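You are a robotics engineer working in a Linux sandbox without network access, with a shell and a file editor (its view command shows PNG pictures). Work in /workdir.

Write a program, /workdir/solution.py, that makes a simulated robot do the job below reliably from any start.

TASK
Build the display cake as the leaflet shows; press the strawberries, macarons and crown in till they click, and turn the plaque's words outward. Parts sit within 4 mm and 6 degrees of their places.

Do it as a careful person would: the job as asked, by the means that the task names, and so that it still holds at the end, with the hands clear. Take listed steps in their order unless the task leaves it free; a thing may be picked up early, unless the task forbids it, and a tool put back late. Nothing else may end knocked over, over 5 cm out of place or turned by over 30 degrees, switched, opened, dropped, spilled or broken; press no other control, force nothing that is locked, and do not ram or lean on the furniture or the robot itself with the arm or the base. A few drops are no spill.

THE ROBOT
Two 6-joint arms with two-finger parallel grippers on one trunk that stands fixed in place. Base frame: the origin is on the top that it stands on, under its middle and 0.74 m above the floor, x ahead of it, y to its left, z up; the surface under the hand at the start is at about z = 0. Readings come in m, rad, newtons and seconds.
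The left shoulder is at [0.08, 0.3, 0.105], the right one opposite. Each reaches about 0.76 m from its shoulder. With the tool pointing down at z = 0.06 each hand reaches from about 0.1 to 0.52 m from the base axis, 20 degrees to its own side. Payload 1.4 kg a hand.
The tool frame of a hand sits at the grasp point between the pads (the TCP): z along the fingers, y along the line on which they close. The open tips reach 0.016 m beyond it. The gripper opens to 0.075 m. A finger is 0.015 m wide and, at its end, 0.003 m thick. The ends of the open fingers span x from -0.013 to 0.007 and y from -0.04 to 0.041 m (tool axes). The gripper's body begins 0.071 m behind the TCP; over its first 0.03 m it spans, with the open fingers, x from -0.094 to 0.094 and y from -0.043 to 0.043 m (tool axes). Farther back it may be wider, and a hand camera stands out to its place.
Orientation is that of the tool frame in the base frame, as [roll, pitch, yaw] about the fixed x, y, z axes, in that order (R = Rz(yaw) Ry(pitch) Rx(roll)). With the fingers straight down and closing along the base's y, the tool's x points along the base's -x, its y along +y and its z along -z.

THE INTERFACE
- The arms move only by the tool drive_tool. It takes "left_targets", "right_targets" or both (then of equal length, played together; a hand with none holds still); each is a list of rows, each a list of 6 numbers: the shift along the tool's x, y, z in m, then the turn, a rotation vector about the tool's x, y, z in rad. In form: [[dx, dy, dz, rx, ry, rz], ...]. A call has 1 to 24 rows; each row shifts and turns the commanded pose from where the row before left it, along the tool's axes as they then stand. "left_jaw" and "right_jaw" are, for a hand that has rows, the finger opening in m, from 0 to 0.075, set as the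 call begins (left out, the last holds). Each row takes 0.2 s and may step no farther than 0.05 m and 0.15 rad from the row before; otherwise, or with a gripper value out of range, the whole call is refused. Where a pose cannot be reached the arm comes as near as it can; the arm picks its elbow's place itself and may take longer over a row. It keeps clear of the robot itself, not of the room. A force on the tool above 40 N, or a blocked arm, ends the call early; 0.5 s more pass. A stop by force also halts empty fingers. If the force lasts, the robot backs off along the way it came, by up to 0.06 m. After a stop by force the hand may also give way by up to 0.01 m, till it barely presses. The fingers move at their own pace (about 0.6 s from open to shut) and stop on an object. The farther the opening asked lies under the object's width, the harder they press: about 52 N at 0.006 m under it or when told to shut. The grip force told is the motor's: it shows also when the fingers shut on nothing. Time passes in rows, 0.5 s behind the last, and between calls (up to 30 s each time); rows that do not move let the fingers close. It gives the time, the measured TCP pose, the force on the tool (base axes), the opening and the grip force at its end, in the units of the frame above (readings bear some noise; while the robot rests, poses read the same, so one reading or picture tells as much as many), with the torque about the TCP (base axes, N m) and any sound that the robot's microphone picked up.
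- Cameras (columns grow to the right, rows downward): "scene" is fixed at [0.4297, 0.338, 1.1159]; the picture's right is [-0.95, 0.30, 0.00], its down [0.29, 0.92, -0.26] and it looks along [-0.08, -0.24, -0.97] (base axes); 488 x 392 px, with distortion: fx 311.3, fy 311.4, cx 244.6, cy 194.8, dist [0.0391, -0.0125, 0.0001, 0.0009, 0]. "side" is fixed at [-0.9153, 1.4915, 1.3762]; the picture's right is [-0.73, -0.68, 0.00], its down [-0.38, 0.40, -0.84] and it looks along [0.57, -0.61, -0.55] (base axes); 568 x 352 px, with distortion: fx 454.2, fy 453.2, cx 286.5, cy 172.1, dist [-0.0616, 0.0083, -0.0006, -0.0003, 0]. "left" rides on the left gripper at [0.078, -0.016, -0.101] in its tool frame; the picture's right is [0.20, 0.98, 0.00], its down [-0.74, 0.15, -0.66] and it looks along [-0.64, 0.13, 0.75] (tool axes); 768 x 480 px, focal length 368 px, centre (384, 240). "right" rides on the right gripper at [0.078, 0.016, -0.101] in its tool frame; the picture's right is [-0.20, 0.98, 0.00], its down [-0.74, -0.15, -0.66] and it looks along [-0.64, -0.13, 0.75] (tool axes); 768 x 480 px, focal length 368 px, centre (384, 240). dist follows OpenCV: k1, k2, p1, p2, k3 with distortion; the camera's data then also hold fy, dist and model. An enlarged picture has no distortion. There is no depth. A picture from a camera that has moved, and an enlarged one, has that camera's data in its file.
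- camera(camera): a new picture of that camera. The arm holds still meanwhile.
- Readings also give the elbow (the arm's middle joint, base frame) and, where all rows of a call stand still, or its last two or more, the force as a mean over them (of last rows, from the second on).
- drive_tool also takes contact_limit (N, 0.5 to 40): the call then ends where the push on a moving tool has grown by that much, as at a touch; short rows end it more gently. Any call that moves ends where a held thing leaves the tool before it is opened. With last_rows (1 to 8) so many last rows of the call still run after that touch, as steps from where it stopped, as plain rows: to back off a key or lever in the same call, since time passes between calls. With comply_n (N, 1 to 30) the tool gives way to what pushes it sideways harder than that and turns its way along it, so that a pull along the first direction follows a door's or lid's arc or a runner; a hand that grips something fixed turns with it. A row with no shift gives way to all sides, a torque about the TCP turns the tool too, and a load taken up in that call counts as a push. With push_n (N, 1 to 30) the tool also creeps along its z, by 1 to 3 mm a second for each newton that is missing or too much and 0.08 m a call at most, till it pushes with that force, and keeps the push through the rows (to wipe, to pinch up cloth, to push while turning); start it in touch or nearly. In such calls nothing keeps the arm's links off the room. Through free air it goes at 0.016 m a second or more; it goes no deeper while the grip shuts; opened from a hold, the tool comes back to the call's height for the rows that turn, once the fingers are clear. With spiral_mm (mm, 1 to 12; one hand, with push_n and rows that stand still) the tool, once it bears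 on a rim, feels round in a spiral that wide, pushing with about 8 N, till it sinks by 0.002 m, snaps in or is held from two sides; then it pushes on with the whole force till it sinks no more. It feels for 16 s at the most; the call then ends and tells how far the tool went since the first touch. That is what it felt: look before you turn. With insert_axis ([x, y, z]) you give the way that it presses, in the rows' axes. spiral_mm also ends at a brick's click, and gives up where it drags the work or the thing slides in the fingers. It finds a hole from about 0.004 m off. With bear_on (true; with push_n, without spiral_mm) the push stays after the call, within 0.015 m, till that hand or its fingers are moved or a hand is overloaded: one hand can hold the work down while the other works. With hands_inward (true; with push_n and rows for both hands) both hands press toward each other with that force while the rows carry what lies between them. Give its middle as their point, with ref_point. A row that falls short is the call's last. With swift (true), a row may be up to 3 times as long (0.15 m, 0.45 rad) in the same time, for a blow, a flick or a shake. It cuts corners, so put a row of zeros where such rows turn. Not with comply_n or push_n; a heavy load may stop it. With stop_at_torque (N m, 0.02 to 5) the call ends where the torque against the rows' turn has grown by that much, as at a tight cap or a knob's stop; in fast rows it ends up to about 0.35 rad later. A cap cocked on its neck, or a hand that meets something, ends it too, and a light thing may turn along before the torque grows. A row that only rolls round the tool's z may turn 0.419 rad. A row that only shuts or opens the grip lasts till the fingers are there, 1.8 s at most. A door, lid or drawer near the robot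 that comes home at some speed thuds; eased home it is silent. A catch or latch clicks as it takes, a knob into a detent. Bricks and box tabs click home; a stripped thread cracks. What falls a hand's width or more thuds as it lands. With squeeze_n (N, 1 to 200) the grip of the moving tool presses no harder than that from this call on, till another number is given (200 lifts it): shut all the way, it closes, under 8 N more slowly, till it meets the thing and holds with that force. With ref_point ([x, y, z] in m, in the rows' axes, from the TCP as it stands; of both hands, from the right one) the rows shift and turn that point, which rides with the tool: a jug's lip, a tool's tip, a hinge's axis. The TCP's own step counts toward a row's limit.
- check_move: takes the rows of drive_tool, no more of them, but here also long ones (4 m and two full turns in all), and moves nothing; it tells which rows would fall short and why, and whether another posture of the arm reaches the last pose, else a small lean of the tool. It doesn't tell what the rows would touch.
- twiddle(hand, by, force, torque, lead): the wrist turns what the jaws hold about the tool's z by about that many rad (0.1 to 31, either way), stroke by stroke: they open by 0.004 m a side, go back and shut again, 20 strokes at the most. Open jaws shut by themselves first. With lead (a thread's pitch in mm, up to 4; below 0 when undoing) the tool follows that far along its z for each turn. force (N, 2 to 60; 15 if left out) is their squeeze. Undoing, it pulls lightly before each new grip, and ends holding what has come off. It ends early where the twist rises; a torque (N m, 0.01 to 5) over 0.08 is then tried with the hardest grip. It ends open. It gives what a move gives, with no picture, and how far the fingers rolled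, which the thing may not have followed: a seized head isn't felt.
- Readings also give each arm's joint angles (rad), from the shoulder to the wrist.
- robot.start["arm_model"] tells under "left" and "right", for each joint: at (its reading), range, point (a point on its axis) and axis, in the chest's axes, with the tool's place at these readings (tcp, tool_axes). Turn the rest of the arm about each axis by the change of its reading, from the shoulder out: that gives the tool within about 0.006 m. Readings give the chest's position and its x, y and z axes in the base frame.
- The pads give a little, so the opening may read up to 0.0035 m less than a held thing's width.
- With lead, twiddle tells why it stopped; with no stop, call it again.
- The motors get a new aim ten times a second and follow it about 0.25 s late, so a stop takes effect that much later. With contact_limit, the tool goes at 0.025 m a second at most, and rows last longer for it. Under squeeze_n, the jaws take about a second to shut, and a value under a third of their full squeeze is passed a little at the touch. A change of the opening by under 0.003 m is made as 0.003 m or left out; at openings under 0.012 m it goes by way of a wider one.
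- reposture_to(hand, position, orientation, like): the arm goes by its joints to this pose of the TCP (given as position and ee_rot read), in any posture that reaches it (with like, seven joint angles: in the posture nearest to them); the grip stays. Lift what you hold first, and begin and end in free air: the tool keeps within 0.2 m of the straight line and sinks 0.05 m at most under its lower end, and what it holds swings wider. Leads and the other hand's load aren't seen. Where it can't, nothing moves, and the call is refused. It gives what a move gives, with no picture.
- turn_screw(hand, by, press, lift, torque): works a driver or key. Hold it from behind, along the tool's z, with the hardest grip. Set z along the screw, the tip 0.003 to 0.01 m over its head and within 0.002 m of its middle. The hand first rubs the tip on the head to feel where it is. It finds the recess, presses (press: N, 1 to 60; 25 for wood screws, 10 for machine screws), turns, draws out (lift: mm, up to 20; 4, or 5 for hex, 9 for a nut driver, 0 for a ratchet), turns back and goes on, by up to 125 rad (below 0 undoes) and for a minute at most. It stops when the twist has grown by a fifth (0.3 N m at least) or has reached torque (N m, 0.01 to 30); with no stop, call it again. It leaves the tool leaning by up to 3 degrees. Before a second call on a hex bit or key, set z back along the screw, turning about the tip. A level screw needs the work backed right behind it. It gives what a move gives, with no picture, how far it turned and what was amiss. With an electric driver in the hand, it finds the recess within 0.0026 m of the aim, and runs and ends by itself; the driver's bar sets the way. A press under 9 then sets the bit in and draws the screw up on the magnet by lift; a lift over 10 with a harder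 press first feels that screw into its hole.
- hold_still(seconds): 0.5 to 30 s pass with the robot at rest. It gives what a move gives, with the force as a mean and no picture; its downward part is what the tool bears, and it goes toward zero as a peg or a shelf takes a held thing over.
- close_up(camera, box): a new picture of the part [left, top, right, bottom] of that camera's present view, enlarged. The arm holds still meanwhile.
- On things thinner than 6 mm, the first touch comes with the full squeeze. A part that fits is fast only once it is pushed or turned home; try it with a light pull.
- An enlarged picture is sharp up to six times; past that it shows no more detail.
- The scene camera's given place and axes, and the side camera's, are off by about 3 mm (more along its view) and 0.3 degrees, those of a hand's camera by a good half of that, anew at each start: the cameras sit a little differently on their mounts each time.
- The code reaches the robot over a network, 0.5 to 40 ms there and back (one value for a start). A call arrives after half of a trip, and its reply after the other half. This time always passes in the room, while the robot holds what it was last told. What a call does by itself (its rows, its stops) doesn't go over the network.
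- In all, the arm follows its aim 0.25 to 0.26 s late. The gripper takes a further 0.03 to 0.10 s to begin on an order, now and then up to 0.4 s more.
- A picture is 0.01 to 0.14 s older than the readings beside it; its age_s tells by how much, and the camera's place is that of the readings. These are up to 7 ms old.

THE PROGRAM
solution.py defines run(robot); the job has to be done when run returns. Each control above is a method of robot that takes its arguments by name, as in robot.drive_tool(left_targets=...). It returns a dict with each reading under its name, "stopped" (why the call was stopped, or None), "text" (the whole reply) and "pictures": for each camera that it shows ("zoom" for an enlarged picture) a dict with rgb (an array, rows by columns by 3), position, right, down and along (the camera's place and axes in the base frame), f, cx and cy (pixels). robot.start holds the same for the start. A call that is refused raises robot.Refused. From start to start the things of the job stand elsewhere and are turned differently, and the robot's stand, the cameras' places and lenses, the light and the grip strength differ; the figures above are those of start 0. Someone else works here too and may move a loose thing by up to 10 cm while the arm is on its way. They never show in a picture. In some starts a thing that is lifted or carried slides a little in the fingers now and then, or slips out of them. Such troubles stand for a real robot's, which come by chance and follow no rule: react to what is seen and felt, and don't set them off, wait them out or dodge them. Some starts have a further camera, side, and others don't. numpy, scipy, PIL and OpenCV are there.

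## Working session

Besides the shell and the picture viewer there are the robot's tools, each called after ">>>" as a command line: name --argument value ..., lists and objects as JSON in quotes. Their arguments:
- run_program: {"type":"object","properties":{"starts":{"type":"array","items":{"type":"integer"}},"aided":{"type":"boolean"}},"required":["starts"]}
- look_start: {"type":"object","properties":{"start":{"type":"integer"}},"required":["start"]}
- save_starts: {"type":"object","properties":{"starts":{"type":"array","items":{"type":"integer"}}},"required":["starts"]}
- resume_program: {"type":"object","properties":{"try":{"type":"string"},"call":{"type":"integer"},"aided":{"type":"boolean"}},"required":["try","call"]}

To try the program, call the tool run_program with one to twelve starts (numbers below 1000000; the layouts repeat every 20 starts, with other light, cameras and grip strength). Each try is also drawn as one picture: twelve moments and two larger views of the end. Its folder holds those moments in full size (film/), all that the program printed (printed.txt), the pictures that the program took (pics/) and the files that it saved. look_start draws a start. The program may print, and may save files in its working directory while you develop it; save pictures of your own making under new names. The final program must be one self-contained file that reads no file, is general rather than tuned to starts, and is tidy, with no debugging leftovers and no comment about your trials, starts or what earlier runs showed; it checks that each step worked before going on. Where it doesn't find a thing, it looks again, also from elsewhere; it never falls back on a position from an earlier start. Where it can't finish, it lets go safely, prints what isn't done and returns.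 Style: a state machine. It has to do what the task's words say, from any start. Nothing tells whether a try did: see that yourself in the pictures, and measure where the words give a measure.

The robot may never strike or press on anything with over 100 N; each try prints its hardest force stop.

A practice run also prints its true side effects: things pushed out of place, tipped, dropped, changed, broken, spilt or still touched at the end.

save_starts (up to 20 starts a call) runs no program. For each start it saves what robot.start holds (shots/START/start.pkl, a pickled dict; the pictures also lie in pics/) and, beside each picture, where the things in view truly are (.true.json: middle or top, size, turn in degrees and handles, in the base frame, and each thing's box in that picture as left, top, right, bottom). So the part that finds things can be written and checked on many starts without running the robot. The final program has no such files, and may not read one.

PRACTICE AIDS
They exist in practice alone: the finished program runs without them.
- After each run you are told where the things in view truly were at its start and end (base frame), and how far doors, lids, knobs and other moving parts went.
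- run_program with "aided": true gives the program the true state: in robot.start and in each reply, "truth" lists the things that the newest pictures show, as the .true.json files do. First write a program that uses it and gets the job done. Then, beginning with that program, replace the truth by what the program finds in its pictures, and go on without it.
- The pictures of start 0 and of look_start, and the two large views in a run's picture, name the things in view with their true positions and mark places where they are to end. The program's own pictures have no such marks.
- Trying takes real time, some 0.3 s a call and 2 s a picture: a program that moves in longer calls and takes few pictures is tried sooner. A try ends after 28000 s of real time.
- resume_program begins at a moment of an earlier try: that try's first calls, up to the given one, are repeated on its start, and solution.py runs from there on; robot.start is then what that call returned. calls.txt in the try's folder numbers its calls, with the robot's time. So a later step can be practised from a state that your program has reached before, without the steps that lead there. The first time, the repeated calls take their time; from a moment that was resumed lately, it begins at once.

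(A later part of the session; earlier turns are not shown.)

```bash
cd /workdir && cat src/a_geometry.py src/b_shapes.py
```

```text
import enum
import functools
import itertools

import cv2
import numpy as np
from scipy import ndimage
from scipy.optimize import least_squares
from scipy.sparse.csgraph import dijkstra
from scipy.spatial import ConvexHull
from scipy.spatial.distance import cdist
from scipy.spatial.transform import Rotation

# ---------------------------------------------------------------- geometry

UP = np.array([0.0, 0.0, 1.0])
HANDS = ("left", "right")
SIDE = {"left": 1.0, "right": -1.0}
OTHER = {"left": "right", "right": "left"}


def rot(axis, angle):
    """Rotation matrices about a coordinate axis; angle may be an array."""
    angle = np.asarray(angle, float)
    i, j = (axis + 1) % 3, (axis + 2) % 3
    R = np.zeros(angle.shape + (3, 3))
    R[..., axis, axis] = 1
    R[..., i, i] = R[..., j, j] = np.cos(angle)
    R[..., j, i] = np.sin(angle)
    R[..., i, j] = -np.sin(angle)
    return R


def frame(R=np.eye(3), p=np.zeros(3)):
    R, p = np.asarray(R, float), np.asarray(p, float)
    T = np.zeros(np.broadcast_shapes(R.shape[:-2], p.shape[:-1]) + (4, 4))
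    T[..., :3, :3], T[..., :3, 3], T[..., 3, 3] = R, p, 1
    return T


def inverse(T):
    Rt = np.swapaxes(T[..., :3, :3], -1, -2)
    return frame(Rt, -(Rt @ T[..., :3, 3:])[..., 0])


def apply(T, points):
    """Points (n, 3) or one point, carried by one pose or by a stack of poses."""
    points = np.asarray(points, float)
    if points.ndim == 1:
        return T[..., :3, :3] @ points + T[..., :3, 3]
    return points @ np.swapaxes(T[..., :3, :3], -1, -2) + T[..., None, :3, 3]


def shifted(T, step):
    """Poses moved by a step given in base axes."""
    T = T.copy()
    T[..., :3, 3] += step
    return T


def unit(v):
    v = np.asarray(v, float)
    return v / np.maximum(np.linalg.norm(v, axis=-1, keepdims=True), 1e-12)


def turn(rotvec):
    return Rotation.from_rotvec(np.array(rotvec, float)).as_matrix()


def rotvec(R):
    return Rotation.from_matrix(R).as_rotvec()


def angle_between(a, b):
    return np.arccos(np.clip(np.sum(unit(a) * unit(b), axis=-1), -1, 1))


def swing(a, b):
    """The smallest rotation that takes direction a to direction b."""
    axis = np.cross(a, b)
    if np.linalg.norm(axis) < 1e-9:
        axis = np.cross(a, [0.6, 0.8, 0.01])
    return turn(unit(axis) * angle_between(a, b))


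def axis_frame(position, axis):
    return frame(swing(UP, axis), position)


def nudged(T, x):
    """A pose shifted by x[:3] and turned about its own origin by x[3:], both in outer axes."""
    return frame(turn(x[3:6]) @ T[:3, :3], T[:3, 3] + x[:3])


def difference(A, B):
    """The six numbers that nudge pose B onto pose A."""
    return np.r_[A[:3, 3] - B[:3, 3], rotvec(A[:3, :3] @ B[:3, :3].T)]


def yaw_of(T):
    return np.arctan2(T[1, 0], T[0, 0])


def ring(radius, count, start=0.0, z=0.0):
    a = start + 2 * np.pi * np.arange(count) / count
    return np.c_[radius * np.cos(a), radius * np.sin(a), np.full(count, z)]


def around(point, radius):
    return point + radius * unit(list(itertools.product((-1, 0, 1), repeat=3)))


# ---------------------------------------------------------------- kinematics
# Joint vectors are (yaw, shoulder, elbow, wrist pitch, wrist yaw, roll), alike for both arms.

UPPER_ARM, FOREARM, WRIST_LINK = 0.264, np.array([0.245, 0.0, 0.06]), 0.074
WRIST_IN_TOOL = np.array([-0.044, 0.0, -0.1663])
TOOL_AT_ZERO = np.array([[0.0, 0, 1], [0, 1, 0], [-1, 0, 0]])
JOINT_LOW = np.array([-2.2, -1.535, 0.035, -1.535, -1.535, -2.059])
JOINT_HIGH = np.array([2.2, 2.059, 3.054, 1.535, 1.535, 2.059])


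def arm_base(hand):
    return np.array([0.06, 0.3 * SIDE[hand], 0.105])


def link_frames(hand, q):
    """Frames of the upper arm, the forearm, the wrist link and the tool."""
    q = np.asarray(q, float)
    yaw = rot(2, q[..., 0])
    upper = frame(yaw @ rot(1, q[..., 1]), arm_base(hand) + yaw @ [0.02, 0, 0])
    fore = frame(yaw @ rot(1, q[..., 1] + q[..., 2] - np.pi / 2), apply(upper, [0, 0, UPPER_ARM]))
    wrist = frame(fore[..., :3, :3] @ rot(1, q[..., 3]), apply(fore, FOREARM))
    R = wrist[..., :3, :3] @ rot(2, q[..., 4]) @ rot(0, q[..., 5]) @ TOOL_AT_ZERO
    return upper, fore, wrist, frame(R, apply(wrist, [WRIST_LINK, 0, 0]) - R @ WRIST_IN_TOOL)


def forward(hand, q):
    return link_frames(hand, q)[3]


def joints_for(hand, T):
    """Joint vectors for tool poses; NaN where the pose is out of reach."""
    R = T[..., :3, :3]
    w = T[..., :3, 3] + R @ WRIST_IN_TOOL - arm_base(hand)
    yaw = np.arctan2(w[..., 1], w[..., 0])
    M = rot(2, -yaw) @ R @ TOOL_AT_ZERO.T
    pitch = np.arctan2(-M[..., 2, 0], M[..., 0, 0])
    r = np.hypot(w[..., 0], w[..., 1]) - 0.02 - WRIST_LINK * np.cos(pitch)
    z = w[..., 2] + WRIST_LINK * np.sin(pitch)
    chord = np.linalg.norm(FOREARM)
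    c = (r * r + z * z - UPPER_ARM ** 2 - chord ** 2) / (2 * UPPER_ARM * chord)
    bend = np.arccos(np.where(np.abs(c) < 1, c, np.nan))
    shoulder = np.arctan2(r, z) - np.arctan2(chord * np.sin(bend), UPPER_ARM + chord * np.cos(bend))
    elbow = bend + np.arctan2(FOREARM[2], FOREARM[0])
    return np.stack([yaw, shoulder, elbow, pitch - shoulder - elbow + np.pi / 2,
                     np.arcsin(np.clip(M[..., 1, 0], -1, 1)), np.arctan2(-M[..., 1, 2], M[..., 1, 1])], -1)


def joint_room(q):
    """The least distance (rad) from a joint's end, a stretched elbow or the wrist's singularity."""
    room = np.minimum(q - JOINT_LOW, JOINT_HIGH - q)
    room[..., 2] = np.minimum(room[..., 2], q[..., 2] - 0.5)
    room[..., 4] -= 0.2
    return np.nan_to_num(room.min(-1), nan=-1.0)


def read_joints(reply, hand):
    j, s = reply[hand + "_joint angles"], SIDE[hand]
    return np.array([-s * j[0], j[1], j[3], j[4], s * (j[5] - np.pi / 2), -s * j[6]])


def read_tool(reply, hand):
    return frame(Rotation.from_euler("xyz", reply[hand + "_ee_rot"]).as_matrix(), reply[hand + "_position"])


# ---------------------------------------------------------------- the robot's shape, as spheres

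# Along the finger: z, least x, most x, thickness.
FINGER_OUTLINE = np.array([[15.5, -5, 7, 3], [0, -17, 7, 5], [-10, -25, 7, 7], [-20, -34, 7, 11], [-30, -44, 7, 15],
                           [-40, -56, 7, 20], [-50, -76, 8, 25], [-56, -95, 8, 28], [-71, -95, 8, 28]]) / 1000


def finger_spheres():
    """Spheres (x, y, z, radius) filling one finger whose pad is the plane y = 0."""
    spheres = []
    for z in np.array([14, 11, 7.5, 3.5, -1, -6, -12, -19, -27, -36, -46, -60]) / 1000:
        low, high, thick = (np.interp(-z, -FINGER_OUTLINE[:, 0], FINGER_OUTLINE[:, k]) for k in (1, 2, 3))
        r = thick / 2
        count = int(np.clip(np.ceil((high - low - thick) / max(1.3 * thick, 0.005)) + 1, 3, 5))
        spheres += [(x, r, z, r * 1.1) for x in np.linspace(low + r, high - r, count)]
    return np.array(spheres)


FINGER = finger_spheres()
PALM = np.array([(x, y, -0.078, 0.016) for x in (-0.081, -0.056, -0.031, -0.005) for y in (-0.03, 0, 0.03)]
                + [(-0.044, 0, z, 0.033) for z in (-0.103, -0.135, -0.166)] + [(-0.078, 0, -0.098, 0.02)])


def hand_spheres(hand, opening):
    y = -0.016 * SIDE[hand]
    stalk = [(x, y * (x + 0.044) / 0.129, -0.122 + 0.11 * x, 0.009) for x in (-0.005, 0.012, 0.029, 0.046, 0.063)]
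    finger = FINGER + [0, opening / 2, 0, 0]
    return np.vstack([finger, finger * [1, -1, 1, 1], PALM, stalk, [(0.085, 1.1 * y, -0.11, 0.019)]])


LINK_SPHERES = (np.array([(0, 0, z, r) for z, r in ((0.09, 0.04), (0.15, 0.04), (0.21, 0.045), (0.264, 0.052))]),
                np.array([(x, 0, 0.06, r) for x, r in ((0.02, 0.048), (0.08, 0.04), (0.135, 0.036), (0.19, 0.036),
                                                      (0.245, 0.042))]),
                np.array([(0.03, 0, 0.035, 0.035), (0.074, 0, 0.05, 0.042)]))


def arm_spheres(hand, q, opening, load=None):
    """Centres (..., n, 3) and radii of the hand, its load and, last, the links."""
    frames = link_frames(hand, q)
    carried = hand_spheres(hand, opening) if load is None else np.vstack([hand_spheres(hand, opening), load])
    groups = [(frames[3], carried)] + list(zip(frames, LINK_SPHERES))
    return (np.concatenate([apply(T, s[:, :3]) for T, s in groups], -2),
            np.concatenate([s[:, 3] for _, s in groups]))


# ---------------------------------------------------------------- shapes of the things
# A shape is a list of convex pieces, each of one colour. Dimensions are in millimetres here.

COLOURS = WHITE, RED, GREEN, BLUE, PINK, BROWN, GOLD, SPONGE, PLYWOOD, TABLE, DARK, UNKNOWN = range(12)


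class Shape:
    """Convex pieces, with what is needed to cast rays at them and to trace their outlines."""

    def __init__(self, pieces, spacing=0.0015):
        self.pieces, edges = [], []
        for index, (points, colour) in enumerate(pieces):
            points = np.asarray(points, float) / 1000
            hull = ConvexHull(points)
            planes = hull.equations[np.unique(hull.equations.round(6), axis=0, return_index=True)[1]]
            centre = points.mean(0)
            self.pieces.append((points, planes, centre, np.linalg.norm(points - centre, axis=1).max(), colour))
            face, corner = np.nonzero(hull.neighbors > np.arange(len(hull.simplices))[:, None])
            n1, n2 = hull.equations[face, :3], hull.equations[hull.neighbors[face, corner], :3]
            a, b = (points[hull.simplices[face, (corner + k) % 3]] for k in (1, 2))
            for i in np.nonzero(np.sum(n1 * n2, 1) < 1 - 1e-7)[0]:
                count = int(np.ceil(np.linalg.norm(b[i] - a[i]) / spacing))
                step = (b[i] - a[i]) / count
                edges += [np.r_[a[i] + (k + 0.5) * step, step, n1[i], n2[i], index] for k in range(count)]
        edges = np.array(edges)
        self.edge_at, self.edge_step, self.edge_n1, self.edge_n2 = (edges[:, k:k + 3] for k in (0, 3, 6, 9))
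        self.edge_piece = edges[:, 12].astype(int)
        self.edge_sharp = np.sum(self.edge_n1 * self.edge_n2, 1) < 0.68
        self.colours = np.array([piece[4] for piece in self.pieces])
        self.piece_centres = np.array([piece[2] for piece in self.pieces])
        self.points = np.vstack([piece[0] for piece in self.pieces])
        self.centre = (self.points.min(0) + self.points.max(0)) / 2
        self.radius = np.linalg.norm(self.points - self.centre, axis=1).max()

    def cast(self, origin, directions):
        """For unit rays in the shape's frame: the distance to the first piece met, and its index."""
        nearest, which = np.full(len(directions), np.inf), np.full(len(directions), -1)
        for index, (_, planes, centre, radius, _) in enumerate(self.pieces):
            offset = centre - origin
            rays = np.nonzero((directions @ offset) ** 2 > offset @ offset - radius ** 2)[0]
            if not len(rays):
                continue
            slope = directions[rays] @ planes[:, :3].T
            t = -(planes[:, :3] @ origin + planes[:, 3]) / np.where(np.abs(slope) < 1e-9, 1e-9, slope)
            enter, leave = np.where(slope < 0, t, -np.inf).max(1), np.where(slope >= 0, t, np.inf).min(1)
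            hit = (enter < leave) & (enter > 0) & (enter < nearest[rays])
            nearest[rays[hit]], which[rays[hit]] = enter[hit], index
        return nearest, which


def lathe(profile, sides=24, at=(0, 0)):
    """Corner points of a solid of revolution, from (radius, z) pairs."""
    grow = np.pi / sides / np.sin(np.pi / sides)
    return np.vstack([ring(r * grow, sides, 0, z) for r, z in profile]) + [at[0], at[1], 0]


def drum(radius, low, high, sides=24, at=(0, 0)):
    return lathe([(radius, low), (radius, high)], sides, at)


def prism(radius, sides, start, low, high, at=(0, 0)):
    return np.vstack([ring(radius, sides, start, z) for z in (low, high)]) + [at[0], at[1], 0]


def block(x, y, z):
    return np.array([(a, b, c) for a in x for b in y for c in z], float)


def rosette(radius, low, high, colour, at=(0, 0)):
    return [(prism(radius, 4, start, low, high, at), colour) for start in (0, np.pi / 4)]


def hole(radius, z, at=(0, 0)):
    return drum(radius, z - 0.5, z + 0.02, 16, at), DARK


def layers(radius, z):
    """A round cake: sponge, cream, jam, cream, sponge and icing, between the heights z."""
    pieces = [(drum(radius - 0.8, z[k], z[k + 1], 56), colour) for k, colour in enumerate((SPONGE, WHITE, RED, WHITE, SPONGE))]
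    return pieces + [(lathe([(radius, z[5]), (radius, z[6] - 1.5), (radius - 1.5, z[6])], 56), WHITE)]


CAKE_TOP, ROSETTE_TOP, SOCKET_TOP, HOLDER_TOP, HOLDER_X = 66.0, 78.0, 76.0, 17.0, -142.2
CHOCOLATE_ROSETTES, CREAM_ROSETTES, GOLD_SOCKETS = ring(77, 4), ring(77, 4, np.pi / 4), ring(36, 4, np.pi / 4)


def cake_shape():
    """The cake's frame stands on the table under its middle, with x pointing away from the plaque's holder."""
    pieces = [(block((-160, 110), (-120, 120), (0, 8)), GOLD),
              (block((HOLDER_X - 8, HOLDER_X + 8), (-32.8, 32.8), (8, HOLDER_TOP)), WHITE)]
    pieces += layers(100, (8, 24.5, 30, 32, 37.5, 54.5, CAKE_TOP))
    for at in CHOCOLATE_ROSETTES:
        pieces += rosette(14.2, CAKE_TOP, ROSETTE_TOP, BROWN, at)
    for at in CREAM_ROSETTES:
        pieces += rosette(14.2, CAKE_TOP, ROSETTE_TOP, WHITE, at)
    for at in GOLD_SOCKETS:
        pieces.append((drum(10.5, CAKE_TOP, SOCKET_TOP, 24, at), GOLD))
    return Shape(pieces, 0.003)


CAKE = cake_shape()


# The station's frame lies on the table between the two parts boards, with x towards the leaflet.
BOARD_TOP, RACK_TOP, PLAQUE_RACK = 10.0, 20.0, (-105, 340)
BOARDS = [block((-166, 114), (160 * s, 420 * s), (0, BOARD_TOP)) for s in (1, -1)]
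LEAFLET = np.vstack([block((x, x + 2), (99, 521), (z,)) for x, z in ((138, 1), (287, 266))])
CANDLE_BOSSES = [(-140, -395.5), (-100, -348.5), (-45, -395.5), (-5, -348.5)]
BOSSES = ([((68.5, 194 + 64 * k), 9, 20) for k in range(4)] + [((-11.5, 197 + 62 * k), 9, 20) for k in range(4)]
          + [((-106, 220), 9, 20)] + [((78.5, -197 - 62 * k), 11, 19) for k in range(4)]
          + [(at, 10, 22) for at in CANDLE_BOSSES])  # place, radius, top
STATION = Shape([(block((-400, 333), (-528, 528), (-20, 0)), TABLE), (LEAFLET, WHITE)] + [(b, PLYWOOD) for b in BOARDS], 0.03)


def racks_shape():
    pieces = [piece for at, radius, top in BOSSES
              for piece in ((drum(radius, BOARD_TOP, top, 16, at), PLYWOOD), hole(radius - 4.5, top, at))]
    x, y = PLAQUE_RACK
    return Shape(pieces + [(block((x + 4 * s, x + 8 * s), (y - 20, y + 20), (BOARD_TOP, RACK_TOP)), PLYWOOD) for s in (1, -1)], 0.01)


RACKS = racks_shape()

TIER_TOP, KNOB_TOP, PINK_TOP, PINK_ROSETTES = 52.5, 81.0, 64.5, ring(36, 4, np.pi / 4)


def tier_pieces():
    pieces = [(drum(8, 0, 9, 12, at), GOLD) for at in GOLD_SOCKETS] + [(drum(56, 9, 12, 48), GOLD)]
    pieces += layers(50.3, (12, 23, 26.5, 28.5, 32, 43, TIER_TOP))
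    pieces += rosette(13.9, TIER_TOP, KNOB_TOP, WHITE) + [hole(3.2, KNOB_TOP)]
    return pieces + [(drum(8.1, TIER_TOP, PINK_TOP, 12, at), PINK) for at in PINK_ROSETTES]


def peg(radius, length):
    return lathe([(0.65 * radius, -length), (radius, 0.4 * radius - length), (radius, 0)], 16), WHITE


def pillar_pieces():
    lower = [peg(5, 8), (drum(9, 0, 4), WHITE)]
    return lower + [(drum(7.4, 4, 51, 16), WHITE)] + [(p * [1, 1, -1] + [0, 0, 55], c) for p, c in lower]


def macaron_pieces():
    shell = lathe([(12.3, 0), (18, 3), (19, 8)], 32)
    return [peg(3, 9), (shell, GREEN), (drum(17, 8, 13, 32), WHITE), (shell * [1, 1, -1] + [0, 0, 21], GREEN)]


def crown_pieces():
    corners = [(16.2, 0, 23.2), (16.2, 0, 14.5), (15.4, -1, 13.3), (15.4, 1, 13.3)] + [(12.6, side, 10.5) for side in (-1, 0, 1)]
    spike = np.vstack([ring(r - wall, 1, side * np.pi / 8, z) for wall in (0, 0.8) for r, side, z in corners])
    return [peg(3, 9), (drum(12.6, 0, 10.5), GOLD)] + [(spike @ R, GOLD) for R in rot(2, np.arange(8) * np.pi / 4)]


class Kind:
    """A sort of part. Its frame has z along its axis and the origin on the face that it is seated on.

    drums: (radius, low, high) of the cylinders that enclose it.
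    grips: (z, width, turn about its axis in degrees) of the ways in which the fingers may pinch it.
    rests: the tilts, in degrees, at which it can lie or stand by itself.
    entry: how deep it goes into its seat. period: the turn that leaves it fitting its seat, 0 for any.
    spins: the turns about its axis, in degrees, that tell apart how a part that fits in any turn can look.
    """

    def __init__(self, name, pieces, colour, drums, grips, rests, entry, count=4, period=0.0, spins=(0,), reversible=False,
                 clicks=False):
        self.name, self.shape, self.colour, self.count = name, Shape(pieces), colour, count
        self.drums, self.rests, self.entry = np.array(drums) / 1000, np.radians(rests), entry / 1000
        self.grips = np.array(grips) * [0.001, 0.001, np.pi / 180]
        self.period, self.spins, self.reversible, self.clicks = period, frame(rot(2, np.radians(spins))), reversible, clicks
        self.low, self.high = self.shape.points[:, 2].min(), self.shape.points[:, 2].max()


STRAWBERRY = Kind("strawberry", [peg(3, 9), (lathe([(9, 0), (13.5, 3), (15, 10), (13.8, 18), (9.7, 27.6), (4, 34)], 32), RED)],
                  RED, [(3, -9, 0), (15, 0, 18), (13, 18, 26), (9, 26, 34)], [(10, 30, 0)], (0, 90, 106), 9, clicks=True)
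MACARON = Kind("macaron", macaron_pieces(), GREEN, [(3, -9, 0), (19, 0, 21)], [(10.5, 38, 0)], (0, 38, 90, 157, 180), 9,
               clicks=True)
PILLAR = Kind("pillar", pillar_pieces(), WHITE, [(5, -8, 63), (7.5, 0, 55), (9, 0, 4), (9, 51, 55)],
              [(24, 15, 0), (32, 15, 0), (53, 18, 0)], (0, 88), 8, reversible=True)
TIER = Kind("tier", tier_pieces(), PINK, [(56, 0, 12), (50, 12, TIER_TOP), (13.5, TIER_TOP, KNOB_TOP)],
            [(70, 27, 22.5), (70, 27, 67.5)], (0,), 8, count=1, period=np.pi / 2)
CROWN = Kind("crown", crown_pieces(), GOLD, [(3, -9, 0), (13, 0, 11), (15.5, 11, 23)], [(14, 31, 0)], (0, 48, 87, 180), 9,
             count=1, spins=(0, 15, 30), clicks=True)
CANDLE = Kind("candle", [(lathe([(2.8, 0), (4, 1.8), (4, 54), (2, 57)], 24), BLUE), (drum(0.6, 57, 62, 6), WHITE)],
              BLUE, [(4, 0, 58)], [(32, 8, 0), (40, 8, 0)], (0, 90), 12)
PLAQUE = Kind("plaque", [(block((-3, 3), (-28, 28), (0, 40)), BROWN)], BROWN, [(28, 0, 40)],
              [(28, 6, 90), (28, 6, 270), (28, 56, 0), (28, 56, 180)], (0, 90), 9, count=1, period=np.pi)
KINDS = (STRAWBERRY, MACARON, PILLAR, TIER, CROWN, CANDLE, PLAQUE)

# The seats in the cake's frame, in the order of the leaflet's steps. The plaque's words are on its -x face.
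TIER_FOOT = SOCKET_TOP + 55
SEATS = ([(STRAWBERRY, x, y, ROSETTE_TOP) for x, y, _ in CREAM_ROSETTES]
         + [(MACARON, x, y, ROSETTE_TOP) for x, y, _ in CHOCOLATE_ROSETTES]
         + [(PILLAR, x, y, SOCKET_TOP) for x, y, _ in GOLD_SOCKETS]
         + [(TIER, 0, 0, TIER_FOOT), (CROWN, 0, 0, TIER_FOOT + KNOB_TOP)]
         + [(CANDLE, x, y, TIER_FOOT + PINK_TOP - 12) for x, y, _ in PINK_ROSETTES]
         + [(PLAQUE, HOLDER_X, 0, 8)])


def finger_shape():
    pieces = []
    for rows in (FINGER_OUTLINE[:4], FINGER_OUTLINE[3:6], FINGER_OUTLINE[5:7], FINGER_OUTLINE[6:]):
        pieces.append((np.vstack([block((low, high), (0, thick), (z,)) for z, low, high, thick in rows * 1000]), DARK))
    return pieces


FINGER_SHAPES = (Shape(finger_shape(), 0.003), Shape([(p * [1, -1, 1], c) for p, c in finger_shape()], 0.003))
PALM_SHAPE = Shape([(block((-95, 9), (-66, 66), (-90, -64)), DARK), (drum(30, -200, -90, 12, (-44, 0)), DARK)], 0.02)


def hand_bodies(tool, opening):
    """The hand as (shape, pose) pairs."""
    return [(shape, tool @ frame(p=[0, sign * (opening / 2 + 0.0015), 0])) for shape, sign in zip(FINGER_SHAPES, (1, -1))] + [
        (PALM_SHAPE, tool)]
```

```bash
cd /workdir && cat src/c_vision.py
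```

```text
# ---------------------------------------------------------------- pictures

# Typical looks: colour, weight, then the mean and the spread of
# (log red/green, log blue/green, log brightness), all relative to white icing.
LOOKS = [
    (WHITE, 1.0, (0.0, 0.01, 0.0), (0.03, 0.035, 0.22)),
    (WHITE, 0.4, (0.04, -0.05, -0.4), (0.05, 0.07, 0.3)),
    (RED, 1.0, (1.05, -0.05, -0.85), (0.33, 0.11, 0.32)),
    (RED, 0.5, (1.15, -0.3, -1.25), (0.3, 0.17, 0.3)),
    (RED, 0.5, (1.2, 0.0, -1.9), (0.4, 0.15, 0.4)),
    (GREEN, 1.0, (-0.14, -0.52, -0.45), (0.055, 0.11, 0.32)),
    (GREEN, 0.6, (-0.08, -0.6, -1.3), (0.05, 0.14, 0.35)),
    (BLUE, 1.0, (-0.22, 0.25, -0.38), (0.09, 0.08, 0.27)),
    (PINK, 1.0, (0.52, 0.22, -0.45), (0.14, 0.07, 0.3)),
    (BROWN, 1.0, (0.29, -0.17, -1.25), (0.08, 0.08, 0.25)),
    (GOLD, 1.0, (0.19, -0.76, -0.6), (0.055, 0.11, 0.35)),
    (GOLD, 0.7, (0.26, -0.92, -0.95), (0.08, 0.22, 0.45)),
    (SPONGE, 0.7, (0.18, -0.5, -0.35), (0.045, 0.055, 0.25)),
    (PLYWOOD, 1.5, (0.12, -0.22, -0.28), (0.03, 0.045, 0.25)),
    (TABLE, 1.5, (0.2, -0.29, -0.35), (0.035, 0.05, 0.25)),
    (DARK, 1.0, (0.02, 0.02, -1.15), (0.055, 0.07, 0.35)),
    (DARK, 0.5, (0.12, -0.15, -1.9), (0.12, 0.2, 0.4)),
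    (UNKNOWN, 1.0, (0.0, 0.0, -0.8), (0.6, 0.6, 0.9)),
]


def colour_features(rgb, white):
    c = rgb / np.float32(white)
    c = np.log(np.where(rgb > 248, c.max(-1, keepdims=True), c) + np.float32(0.05))  # a clipped channel is the brightest
    return np.stack([c[..., 0] - c[..., 1], c[..., 2] - c[..., 1], c.mean(-1)], -1)


def colour_odds(rgb, white):
    """For each pixel, how probable each colour is."""
    features = colour_features(rgb, white)
    odds = np.full(features.shape[:-1] + (len(COLOURS),), 1e-12, np.float32)
    for colour, weight, mean, spread in LOOKS:
        z = (features - np.float32(mean)) / np.float32(spread)
        odds[..., colour] += weight / np.prod(spread) * np.exp(-0.5 * np.einsum("...k,...k", z, z))
    return odds / odds.sum(-1, keepdims=True)


def guess_white(rgb):
    pixels = np.reshape(rgb, (-1, 3))[::5].astype(float)
    return 0.95 * np.median(pixels[pixels.min(1) >= np.percentile(pixels.min(1), 96)], 0)


def icing_white(view, cake):
    """The colour of the cake's icing in a view, allowing for clipped pixels; None if too little of it shows."""
    points = apply(cake, np.vstack([ring(r, 40, z=CAKE_TOP) for r in (8, 15, 53, 57, 95)]) / 1000)
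    pixels = view.project(points[~view.hidden(points, [(CAKE, cake)])])
    if len(pixels) < 25:
        return None
    rgb = sample(view.rgb, pixels[None])[0] + 1
    rgb = rgb[rgb[:, 2] >= np.percentile(rgb[:, 2], 15)]
    unclipped = rgb[rgb.max(1) <= max(245, np.percentile(rgb.max(1), 10))]
    return np.median(unclipped / unclipped[:, 2:], 0) * np.median(rgb[:, 2])


def camera_pose(picture):
    axes = np.c_[picture["right"], picture["down"], picture["along"]]
    u, _, vt = np.linalg.svd(axes)
    return frame(u @ vt, picture["position"])


def sample(image, pixels):
    """Bilinear values of an image at an (n, m, 2) array of pixels."""
    pixels = np.asarray(pixels, np.float32)
    return cv2.remap(image, pixels[..., 0], pixels[..., 1], cv2.INTER_LINEAR, borderMode=cv2.BORDER_REPLICATE)


class View:
    """A picture and the pose of its camera.

    screens are the bodies of the camera's own hand; covered marks the pixels that other arms may hide.
    """

    def __init__(self, picture, pose, white, screens=(), covered=None):
        self.rgb = np.asarray(picture["rgb"], np.float32)
        self.f, self.centre = picture["f"], np.array([picture["cx"], picture["cy"]]) - 0.5
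        self.size = np.array(self.rgb.shape[1::-1])
        self.pose, self.white = pose, white
        self.covered = np.zeros(self.rgb.shape[:2], np.uint8) if covered is None else covered
        self._screens = [(shape, inverse(pose) @ T) for shape, T in screens]
        self._odds = None

    @property
    def screens(self):
        return [(shape, self.pose @ T) for shape, T in self._screens]

    @property
    def eye(self):
        return self.pose[:3, 3]

    @property
    def odds(self):
        if self._odds is None:
            self._odds = colour_odds(cv2.GaussianBlur(self.rgb, (0, 0), 0.6), self.white)
        return self._odds

    def depth(self, points):
        return (points - self.eye) @ self.pose[:3, 2]

    def cover(self, centres, radii):
        """Mark the pixels that spheres hide."""
        for pixel, depth, radius in zip(self.project(centres), self.depth(centres), radii):
            if depth > radius:
                cv2.circle(self.covered, tuple(int(k) for k in np.clip(pixel, -1e5, 1e5)), int(self.f * radius / depth), 1, -1)

    def window(self, point, radius, count):
        """The picture within a radius (m) round a point, resampled to count pixels across."""
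        scale = count * self.depth(point) / (2 * radius * self.f)
        corner = self.project(point) - count / 2 / scale
        warp = np.c_[scale * np.eye(2), -scale * corner]
        rgb = cv2.GaussianBlur(self.rgb, (0, 0), 0.3 / scale) if scale < 0.7 else self.rgb
        cx, cy = (self.centre - corner) * scale + 0.5
        picture = dict(rgb=cv2.warpAffine(rgb, warp, (count, count), borderMode=cv2.BORDER_REPLICATE), f=self.f * scale, cx=cx, cy=cy)
        covered = cv2.warpAffine(self.covered, warp, (count, count), flags=cv2.INTER_NEAREST, borderValue=1)
        return View(picture, self.pose, self.white, self.screens, covered)

    def project(self, points):
        local = (points - self.eye) @ self.pose[:3, :3]
        return local[..., :2] / np.maximum(local[..., 2:], 1e-3) * self.f + self.centre

    def rays(self, pixels):
        xy = (np.asarray(pixels, float) - self.centre) / self.f
        return unit(np.concatenate([xy, np.ones_like(xy[..., :1])], -1)) @ self.pose[:3, :3].T

    def on_level(self, pixels, z):
        rays = self.rays(pixels)
        return self.eye + rays * (z - self.eye[2]) / np.minimum(rays[..., 2:], -1e-3)

    def shows(self, pixels, margin=0):
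        inside = np.all((pixels >= margin) & (pixels <= self.size - 1 - margin), -1)
        u, v = (np.clip(pixels[..., k], 0, self.size[k] - 1).astype(int) for k in (0, 1))
        return inside & (self.covered[v, u] == 0)

    def paint(self, bodies):
        """The colour that each pixel would have if it showed the bodies, which are listed from back to front."""
        image = np.full(self.rgb.shape[:2], UNKNOWN, np.uint8)
        for shape, T in bodies:
            local = inverse(self.pose) @ T
            eye = apply(inverse(T), self.eye)
            order = np.abs(shape.piece_centres[:, 2] - eye[2]) + 0.01 * np.linalg.norm(shape.piece_centres - eye, axis=1)
            for index in np.argsort(-order):
                points = apply(local, shape.pieces[index][0])
                front, back = points[points[:, 2] > 0.02], points[points[:, 2] <= 0.02]
                if len(front) and len(back):
                    share = (front[:, None, 2:] - 0.02) / (front[:, None, 2:] - back[:, 2:])
                    front = np.vstack([front, (front[:, None] + share * (back - front[:, None])).reshape(-1, 3)])
                if len(front):
                    pixels = np.clip(front[:, :2] / front[:, 2:] * self.f + self.centre, -3e4, 3e4)
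                    hull = cv2.convexHull(np.rint(pixels * 16).astype(np.int32))
                    cv2.fillConvexPoly(image, hull, int(shape.colours[index]), cv2.LINE_8, 4)
        return image

    def first_hits(self, rays, bodies):
        """For each ray the body, piece and colour that it meets first (-1, -1, UNKNOWN for none), and how far."""
        nearest = np.full(len(rays), np.inf)
        body, piece, colour = np.full(len(rays), -1), np.full(len(rays), -1), np.full(len(rays), UNKNOWN)
        for index, (shape, T) in enumerate(bodies):
            offset = apply(T, shape.centre) - self.eye
            near = np.nonzero((rays @ offset) ** 2 > offset @ offset - shape.radius ** 2)[0]
            if not len(near):
                continue
            t, which = shape.cast(apply(inverse(T), self.eye), rays[near] @ T[:3, :3])
            won = t < nearest[near]
            hit = near[won]
            nearest[hit], body[hit], piece[hit], colour[hit] = t[won], index, which[won], shape.colours[which[won]]
        return body, piece, colour, nearest

    def hidden(self, points, bodies=()):
        """Whether points lie outside the picture, or behind the robot or the bodies."""
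        return ~self.shows(self.project(points)) | screened(self.eye, points, list(bodies) + self.screens)


def screened(eye, points, bodies):
    """Whether bodies stand between an eye and each of some points."""
    rays, distance = unit(points - eye), np.linalg.norm(points - eye, axis=1)
    return np.any([shape.cast(apply(inverse(T), eye), rays @ T[:3, :3])[0] < distance - 0.001 for shape, T in bodies], 0)


def outline(view, shape, pose, others=(), creases=False, most=500):
    """Visible edges of a shape: points in its frame, normals in the picture, and the colours inside and outside.

    With creases, edges that have the same colour on both sides are included.
    """
    to_eye = apply(inverse(pose), view.eye) - shape.edge_at
    facing = np.array([np.sum(normal * unit(to_eye), 1) for normal in (shape.edge_n1, shape.edge_n2)])
    edge = np.nonzero((facing[0] * facing[1] < 0) | (creases & shape.edge_sharp & (facing.min(0) > 0.15)))[0]
    edge = edge[view.shows(view.project(apply(pose, shape.edge_at[edge])), 4)]
    across = np.cross(shape.edge_step[edge], to_eye[edge])
    length = view.f * np.linalg.norm(across, axis=1) / np.sum(to_eye[edge] ** 2, 1)
    pitch = max(length.sum() / most, 2.0)
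    chosen = np.diff(np.floor(np.cumsum(length) / pitch), prepend=0) > 0
    edge, across = edge[chosen], unit(across[chosen])
    across *= np.where(np.sum(across * (shape.edge_n1[edge] + shape.edge_n2[edge]), 1) < 0, -1, 1)[:, None]
    across, rays = across @ pose[:3, :3].T, unit(-to_eye[edge]) @ pose[:3, :3].T
    probes = unit(np.vstack([rays + across * k / view.f for k in (-0.7, 1.5, -3.0, 4.0)]))
    bodies = [(shape, pose)] + list(others) + view.screens
    body, piece, colour, depth = (a.reshape(4, -1) for a in view.first_hits(probes, bodies))
    nearer = np.linalg.norm(to_eye[edge], axis=1) - depth
    keep = (body[0] == 0) & (piece[0] == shape.edge_piece[edge]) & ~((body[1:] > 0) & (nearer[1:] > 0.003)).any(0)
    folded = (facing.min(0)[edge] > 0) & (body[1] == 0) & (piece[1] == piece[0])
    keep &= (colour[0] != colour[1]) | (creases & (folded | (nearer[1] < -0.004)))
    normals = unit((across @ view.pose[:3, :3])[:, :2])
    return shape.edge_at[edge][keep], normals[keep], colour[0][keep], colour[1][keep]


def step_sizes(values, at, span):
    """Along axis 1: the mean of span values before each index in at, less the mean of span values after it."""
    total = np.concatenate([np.zeros_like(values[:, :1]), np.cumsum(values, 1)], 1)
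    return (total[:, at] - total[:, at - span] - total[:, at + span + 1] + total[:, at + 1]) / span


def find_edges(view, pixels, normals, inside, outside, reach):
    """Along each normal, the offset of the best edge, and its strength: up to 1 with the right colours, else 0.5."""
    if not len(pixels):
        return np.zeros(0), np.zeros(0)
    step = max(0.5, reach / 16)
    half, span = int(round(reach / step)), max(int(round(2.5 / step)), 2)
    along = np.arange(-half - span, half + span + 1) * step
    line = pixels[:, None] + along[:, None] * normals[:, None]
    tangent = normals[:, None, ::-1] * [1, -1]
    rgb = sum(sample(view.rgb, line + k * tangent) for k in (-1, 0, 1)) / 3
    odds = colour_odds(rgb, view.white)
    rows, at = np.arange(len(pixels)), np.arange(span, span + 2 * half + 1)
    inner, outer = odds[rows, :, inside], odds[rows, :, outside] * (outside != UNKNOWN)[:, None]
    drop = np.clip(step_sizes(inner - 0.5 * outer, at, span), -0.5, 1) * (inside != outside)[:, None]
    jump = np.linalg.norm(step_sizes(rgb, at, span), axis=-1)
    score = 0.6 * drop * np.minimum(jump / 15, 1) + 0.5 * jump ** 2 / (jump ** 2 + 18 ** 2) * (jump + 60) / (jump + 90)
    best = np.argmax(score * (1 - 0.35 * (along[at] / reach) ** 2), 1)
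    window = at[best][:, None] + np.arange(-span, span + 1)
    colours = rgb[rows[:, None], window]
    slope = np.maximum(np.einsum("nkc,nc->nk", np.diff(colours, axis=1), colours[:, -1] - colours[:, 0]), 0) ** 2 + 1e-9
    return np.sum(slope * (along[window][:, 1:] - step / 2), 1) / slope.sum(1), np.clip(score[rows, best], 0, 1)


class Fit:
    """A pose found in pictures, with its information matrix and the share of the outline that was seen there."""

    def __init__(self, pose, information, share, count):
        self.pose, self.information, self.share, self.count = pose, information, share, count


def fit_pose(views, shape, pose, others=(), reaches=(8, 4, 2.5), prior=None, spread=(0.02,) * 3 + (0.3,) * 3,
             creases=False):
    """Move a pose till the shape's outline lies on the colour edges of the views.

    The pose is drawn to prior (or to where it began) within spread: six deviations, or a weight matrix.
    """
    prior = pose if prior is None else prior
    stiffness = np.diag(1 / np.square(spread)) if np.ndim(spread) == 1 else spread
    information, share, count = np.zeros((6, 6)), 0.0, 0
    for reach in reaches:
        matches = []
        for view in views:
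            points, normals, inside, outside = outline(view, shape, pose, others, creases and reach < 5)
            pixels = view.project(apply(pose, points))
            offset, strength = find_edges(view, pixels, normals, inside, outside, reach)
            matches.append((view, points, normals, pixels + offset[:, None] * normals, strength, np.where(inside == outside, 0.25, 1)))
        count = sum(len(match[1]) for match in matches)
        if count < 8:
            return Fit(pose, np.zeros((6, 6)), 0.0, count)
        for scale in np.geomspace(reach / 2, max(reach / 5, 0.6), 4):
            information, gradient, seen = np.zeros((6, 6)), np.zeros(6), 0.0
            for view, points, normals, found, strength, due in matches:
                world = apply(pose, points)
                pixels = view.project(world)
                error = np.sum((found - pixels) * normals, 1)
                depth = view.depth(world)
                pull = np.c_[normals * view.f, -np.sum(normals * (pixels - view.centre), 1)] / depth[:, None]
                pull = pull @ view.pose[:3, :3].T
                J = np.c_[pull, np.cross(world - pose[:3, 3], pull)]
                weight = np.where(strength > 0.08, strength, 0) / (1 + (error / scale) ** 2) ** 2 / (1 + scale ** 2)
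                information += J.T @ (J * weight[:, None])
                gradient += J.T @ (weight * error)
                seen += np.sum(due * np.minimum(strength / (0.1 + 0.2 * due), 1) * (np.abs(error) < 1.2))
            pose = nudged(pose, np.linalg.solve(information + stiffness, gradient + stiffness @ difference(prior, pose)))
            share = seen / sum(match[-1].sum() for match in matches)
    return Fit(pose, information, share, count)


def best_shift(view, shape, pose, others=(), reach=60, rolls=(0.0,)):
    """Swing a pose about the camera, by up to reach pixels, to where its colours agree best with the picture."""
    corners = view.project(apply(pose, shape.points))
    low, high = np.maximum(corners.min(0), -reach), np.minimum(corners.max(0), view.size + reach)
    if np.any(high - low < 4):
        return pose
    pitch = max(np.sqrt(np.prod(high - low) / 6000), 1.0)
    pixels = np.stack(np.meshgrid(*(np.arange(a, b, pitch) for a, b in zip(low, high))), -1).reshape(-1, 2)
    body, _, colour, _ = view.first_hits(view.rays(pixels), [(shape, pose)] + list(others))
    groups = [np.nonzero((body == 0) & (colour == c))[0] for c in set(shape.colours) - {DARK}]
    groups = [g[::max(len(g) // 100, 1)] for g in groups if len(g) > 5]
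    if not groups:
        return pose
    weight = np.concatenate([np.full(len(g), min(1, len(g) / 40) / len(g)) for g in groups])
    pixels, colour = pixels[np.concatenate(groups)], colour[np.concatenate(groups)]
    step = max(reach / 15, 1.0)
    odds = ndimage.uniform_filter(view.odds, (int(step) | 1, int(step) | 1, 1))
    shifts = np.stack(np.meshgrid(*[np.arange(-15, 16) * step] * 2), -1).reshape(-1, 2)
    middle, best = pixels.mean(0), (-np.inf, None, None)
    for roll in rolls:
        moved = np.rint(middle + (pixels - middle) @ rot(2, roll)[:2, :2].T + shifts[:, None]).astype(int)
        u, v = np.clip(moved[..., 0], 0, view.size[0] - 1), np.clip(moved[..., 1], 0, view.size[1] - 1)
        score = np.where(view.shows(moved), odds[v, u, colour] + 0.2 * odds[v, u, DARK], 0.2) @ weight
        if score.max() > best[0]:
            best = (score.max(), shifts[score.argmax()], roll)
    before, after = view.rays(middle), view.rays(middle + best[1])
    R = turn(after * best[2]) @ swing(before, after)
    return frame(R, view.eye - R @ view.eye) @ pose


def edge_grain(view, blur):
    """The direction across the edge at each pixel, as a complex number of twice that angle and of size up to 1."""
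    level = cv2.GaussianBlur(np.log(view.rgb + 25), (0, 0), blur)
    slope = blur * (cv2.Sobel(level, -1, 1, 0, scale=1 / 8) + 1j * cv2.Sobel(level, -1, 0, 1, scale=1 / 8))
    return np.sum(slope ** 2, -1) / (np.sum(np.abs(slope) ** 2, -1) + 0.0013) * (view.covered == 0)


class Evidence:
    """What a view says for (+1) or against (-1) a part at each pixel, given the known bodies."""

    def __init__(self, view, ground, bodies):
        self.view, self.bodies = view, bodies
        bodies = sorted(bodies, key=lambda body: -np.linalg.norm(apply(body[1], body[0].centre) - view.eye))
        self.expected, standing = view.paint(ground + bodies), view.paint(bodies)
        screened = cv2.dilate(np.uint8(view.paint(view.screens) != UNKNOWN), np.ones((3, 3))) > 0
        agrees = np.take_along_axis(view.odds, standing[..., None], -1)[..., 0] * (standing != UNKNOWN)
        self.least = np.where(screened, -0.1, -1 + 0.7 * np.maximum(agrees, view.odds[..., DARK])).astype(np.float32)
        self._maps = {}

    def of(self, colour):
        if colour not in self._maps:
            explained = cv2.dilate(np.uint8(self.expected == colour), np.ones((5, 5))) > 0
            marked = self.view.odds[..., WHITE] if colour in (BROWN, BLUE) else 0  # lettering and stripes
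            votes = np.clip(2 * self.view.odds[..., colour] + marked - 1, self.least, np.where(explained, 0.1, 1))
            self._maps[colour] = np.float32(votes * (self.view.covered == 0))
        return self._maps[colour]

    def grain(self):
        return ndimage.gaussian_filter(edge_grain(self.view, 0.8), 0.8)

    def colours(self, kind, pose, reach=0):
        """For each shift by up to reach pixels, the votes within a part less those just outside it; and its area."""
        image = self.view.paint([(kind.shape, pose)])
        inside = np.uint8(image != UNKNOWN)
        near, far = (cv2.dilate(inside, cv2.getStructuringElement(cv2.MORPH_ELLIPSE, (k, k))) for k in (3, 9))
        x, y, width, height = cv2.boundingRect(far)
        scores, area = np.zeros((2 * reach + 1,) * 2), max(int(inside.sum()), 1)
        terms = [(self.of(colour), image == colour, 1 if colour == kind.colour else 1.5) for colour in set(np.unique(image)) - {UNKNOWN, DARK}]
        terms += [(np.maximum(self.of(kind.colour), 0), far > near, -area / max(np.sum(far > near), 1))] * bool(width)
        for votes, mask, weight in terms:
            scores += weight * cv2.matchTemplate(np.pad(votes, reach)[y:y + height + 2 * reach, x:x + width + 2 * reach],
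                                                 np.float32(mask[y:y + height, x:x + width]), cv2.TM_CCORR)
        return scores, area

    def edges(self, kind, pose, reach):
        """How well the picture's edges run along a part's outline, for each shift by up to reach pixels."""
        points, normals, _, _ = outline(self.view, kind.shape, pose, self.bodies, True, 120)
        u, v = np.rint(self.view.project(apply(pose, points))).astype(int).T
        windows = np.lib.stride_tricks.sliding_window_view(np.pad(self.grain, reach), (2 * reach + 1,) * 2)
        return np.tensordot((normals @ [1, -1j]) ** 2, windows[v, u], 1).real / (len(points) + 20)


def resting_poses(kind, place, level, tilts):
    """Every way, in coarse steps, in which a part can rest at some tilts on a level, with its middle over a place."""
    poses = []
    for tilt in tilts:
        if kind.period:
            turns = np.arange(0, kind.period, 0.17)
        else:
            turns = np.linspace(0, 2 * np.pi, max(int(round(22 * np.sin(tilt))), 1), endpoint=False)
        for R in rot(2, turns) @ rot(1, tilt):
            lift = level - (kind.shape.points @ R[2]).min()
            poses.append(frame(R, np.r_[place[:2] - (R @ kind.shape.centre)[:2], lift]))
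    return poses


def turned(kind, a, b):
    """The angle between two poses of a part, leaving out turns about the axis of a round one."""
    return np.linalg.norm(difference(a, b)[3:]) if kind.period else angle_between(a[:3, 2], b[:3, 2])


class Sighting:
    """A part's pose as seen in a view, with the shares of its outline and of its area that the view bears out."""

    def __init__(self, pose=None, share=0.0, quality=0.0):
        self.pose, self.share, self.quality = pose, share, quality

    def __bool__(self):
        return bool(self.quality > -0.1 and self.share + min(self.quality, 0.6) / 2 > 0.72)

    @property
    def distinct(self):
        """Whether it is good enough for a part that wasn't expected there."""
        return self.quality > 0.3 and self.share + min(self.quality, 0.6) > 0.85


def recognise(view, kind, poses, ground, bodies, spread, level=True, expected=None):
    """The best of several poses after fitting its outline; each may shift, level or across the view, within spread.

    The expected pose, where there is one, wins unless another is clearly better.
    """
    poses = [pose @ spin for pose in poses for spin in kind.spins]
    middle, reach = np.mean([apply(pose, kind.shape.centre) for pose in poses], 0), 1.7 * max(spread[:3])
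    radius = 1.25 * kind.shape.radius + reach
    if view.depth(middle) < radius / 2:
        return Sighting()
    pitch = min(kind.shape.radius / 32, 0.001)
    evidence, steps = Evidence(view.window(middle, radius, int(2 * radius / pitch)), ground, bodies), int(reach / pitch)
    shifts = np.stack(np.meshgrid(*[np.arange(-steps, steps + 1)] * 2), -1).reshape(-1, 2)
    colours = [evidence.colours(kind, pose, steps) for pose in poses]
    usual_area, coarse = np.mean([area for _, area in colours]), []
    for pose, (votes, _) in zip(poses, colours):
        centre = apply(pose, kind.shape.centre)
        pixels = evidence.view.project(centre) + shifts
        moves = (evidence.view.on_level(pixels, centre[2]) if level
                 else view.eye + evidence.view.rays(pixels) * np.linalg.norm(centre - view.eye)) - centre
        scores = (votes / usual_area + 1.5 * evidence.edges(kind, pose, steps)).ravel() - 0.03 * np.sum((moves / spread[:3]) ** 2, 1)
        coarse.append((scores.max(), shifted(pose, moves[scores.argmax()]), pose))
    coarse.sort(key=lambda entry: -entry[0])
    fine = view.window(middle, radius, int(min(2 * radius * view.f / view.depth(middle), 4 * radius / pitch)))
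    pixel, starts = fine.f / evidence.view.f, []
    for score, pose, prior in coarse:
        if score >= coarse[0][0] - 0.4 and len(starts) < 4 and all(
                turned(kind, pose, other) > 0.25 or np.linalg.norm((pose - other)[:3, 3]) > 0.008 for other, _, _ in starts):
            starts.append((pose, prior, (max(3 * pixel, 4), max(2 * pixel, 3), 3, 2.5, 2.5)))
    if expected is not None:
        starts.append((expected, min(poses, key=lambda pose: turned(kind, pose, expected)), (4, 3, 2.5, 2.5)))
    ranked = []
    for pose, prior, reaches in starts:
        weights = np.diag(1 / np.array(spread))
        if not kind.period:
            weights[3:, 3:] -= 0.9 * weights[3:, 3:] @ np.outer(pose[:3, 2], pose[:3, 2])
        fit = fit_pose([fine], kind.shape, pose, bodies, reaches, prior, weights.T @ weights, pixel > 1.2)
        votes, area = evidence.colours(kind, fit.pose)
        rank = fit.share * (1 + 1.3 * votes.max() / usual_area) + 0.03 * (pose is expected)
        ranked.append((rank, Sighting(fit.pose, fit.share, votes.max() / area)))
    return max(ranked, key=lambda entry: entry[0])[1]


def values_at(view, image, points, unseen, *channel):
    """The values of an image where a view shows some points."""
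    pixels = view.project(points)
    u, v = (np.clip(np.rint(pixels[..., k]), 0, view.size[k] - 1).astype(int) for k in (0, 1))
    return np.where(view.shows(pixels), image[(v, u, *channel)], unseen)


def best_level_pose(poses, score):
    return poses[np.argmax(np.concatenate([score(batch) for batch in np.array_split(poses, len(poses) // 2000 + 1)]))]


def cake_score(view, near):
    """A function that tells how well the cake's colours agree with a view, for poses about one that is near."""
    corners = view.project(apply(near, CAKE.points))
    rays = view.rays(np.stack(np.meshgrid(*np.linspace(corners.min(0), corners.max(0), 45).T), -1).reshape(-1, 2))
    _, _, colour, depth = view.first_hits(rays, [(CAKE, near)])
    groups = [np.nonzero(colour == c)[0] for c in set(CAKE.colours)]
    groups = [g[::len(g) // 60 + 1] for g in groups if len(g) > 12]
    weight, chosen = np.concatenate([np.full(len(g), 1 / len(g)) for g in groups]), np.concatenate(groups)
    points = apply(inverse(near), view.eye + rays[chosen] * depth[chosen, None])
    return lambda poses: values_at(view, view.odds, apply(poses, points), 0.35, colour[chosen]) @ weight


def station_score(view, near, blur):
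    """A function that tells how well a view, blurred by so many metres, shows the station's edges and holes at poses."""
    scale = view.f / view.depth(near[:3, 3])
    view = View(dict(rgb=cv2.resize(view.rgb, None, fx=2, fy=2), f=2 * view.f, cx=2 * view.centre[0] + 1, cy=2 * view.centre[1] + 1),
                view.pose, view.white, covered=cv2.resize(view.covered, None, fx=2, fy=2))
    grain = ndimage.gaussian_filter(edge_grain(view, 1.6), 2 * scale * blur)
    level = np.log(view.rgb.mean(-1) + 10)
    darkness = np.minimum(ndimage.gaussian_filter(level, 0.012 * scale) - ndimage.gaussian_filter(level, 0.006 * scale), 0.3)
    edges = np.abs(STATION.edge_n1[:, 2] + STATION.edge_n2[:, 2] - 0.9) < 0.6
    points = STATION.edge_at[edges]
    along = unit(view.project(apply(near, points + 0.1 * STATION.edge_step[edges])) - view.project(apply(near, points)))
    holes = np.array([(*at, top) for at, _, top in BOSSES if at not in CANDLE_BOSSES]) / 1000
    return lambda poses: (-(values_at(view, grain, apply(poses, points), 0) @ (along @ [1, -1j]) ** 2).real
                          + 0.02 / blur * values_at(view, darkness, apply(poses, holes), 0).sum(1))


def level_poses(x, y, yaw):
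    x, y, yaw = (a.ravel() for a in np.meshgrid(x, y, yaw))
    return frame(rot(2, yaw), np.c_[x, y, 0 * x])
```

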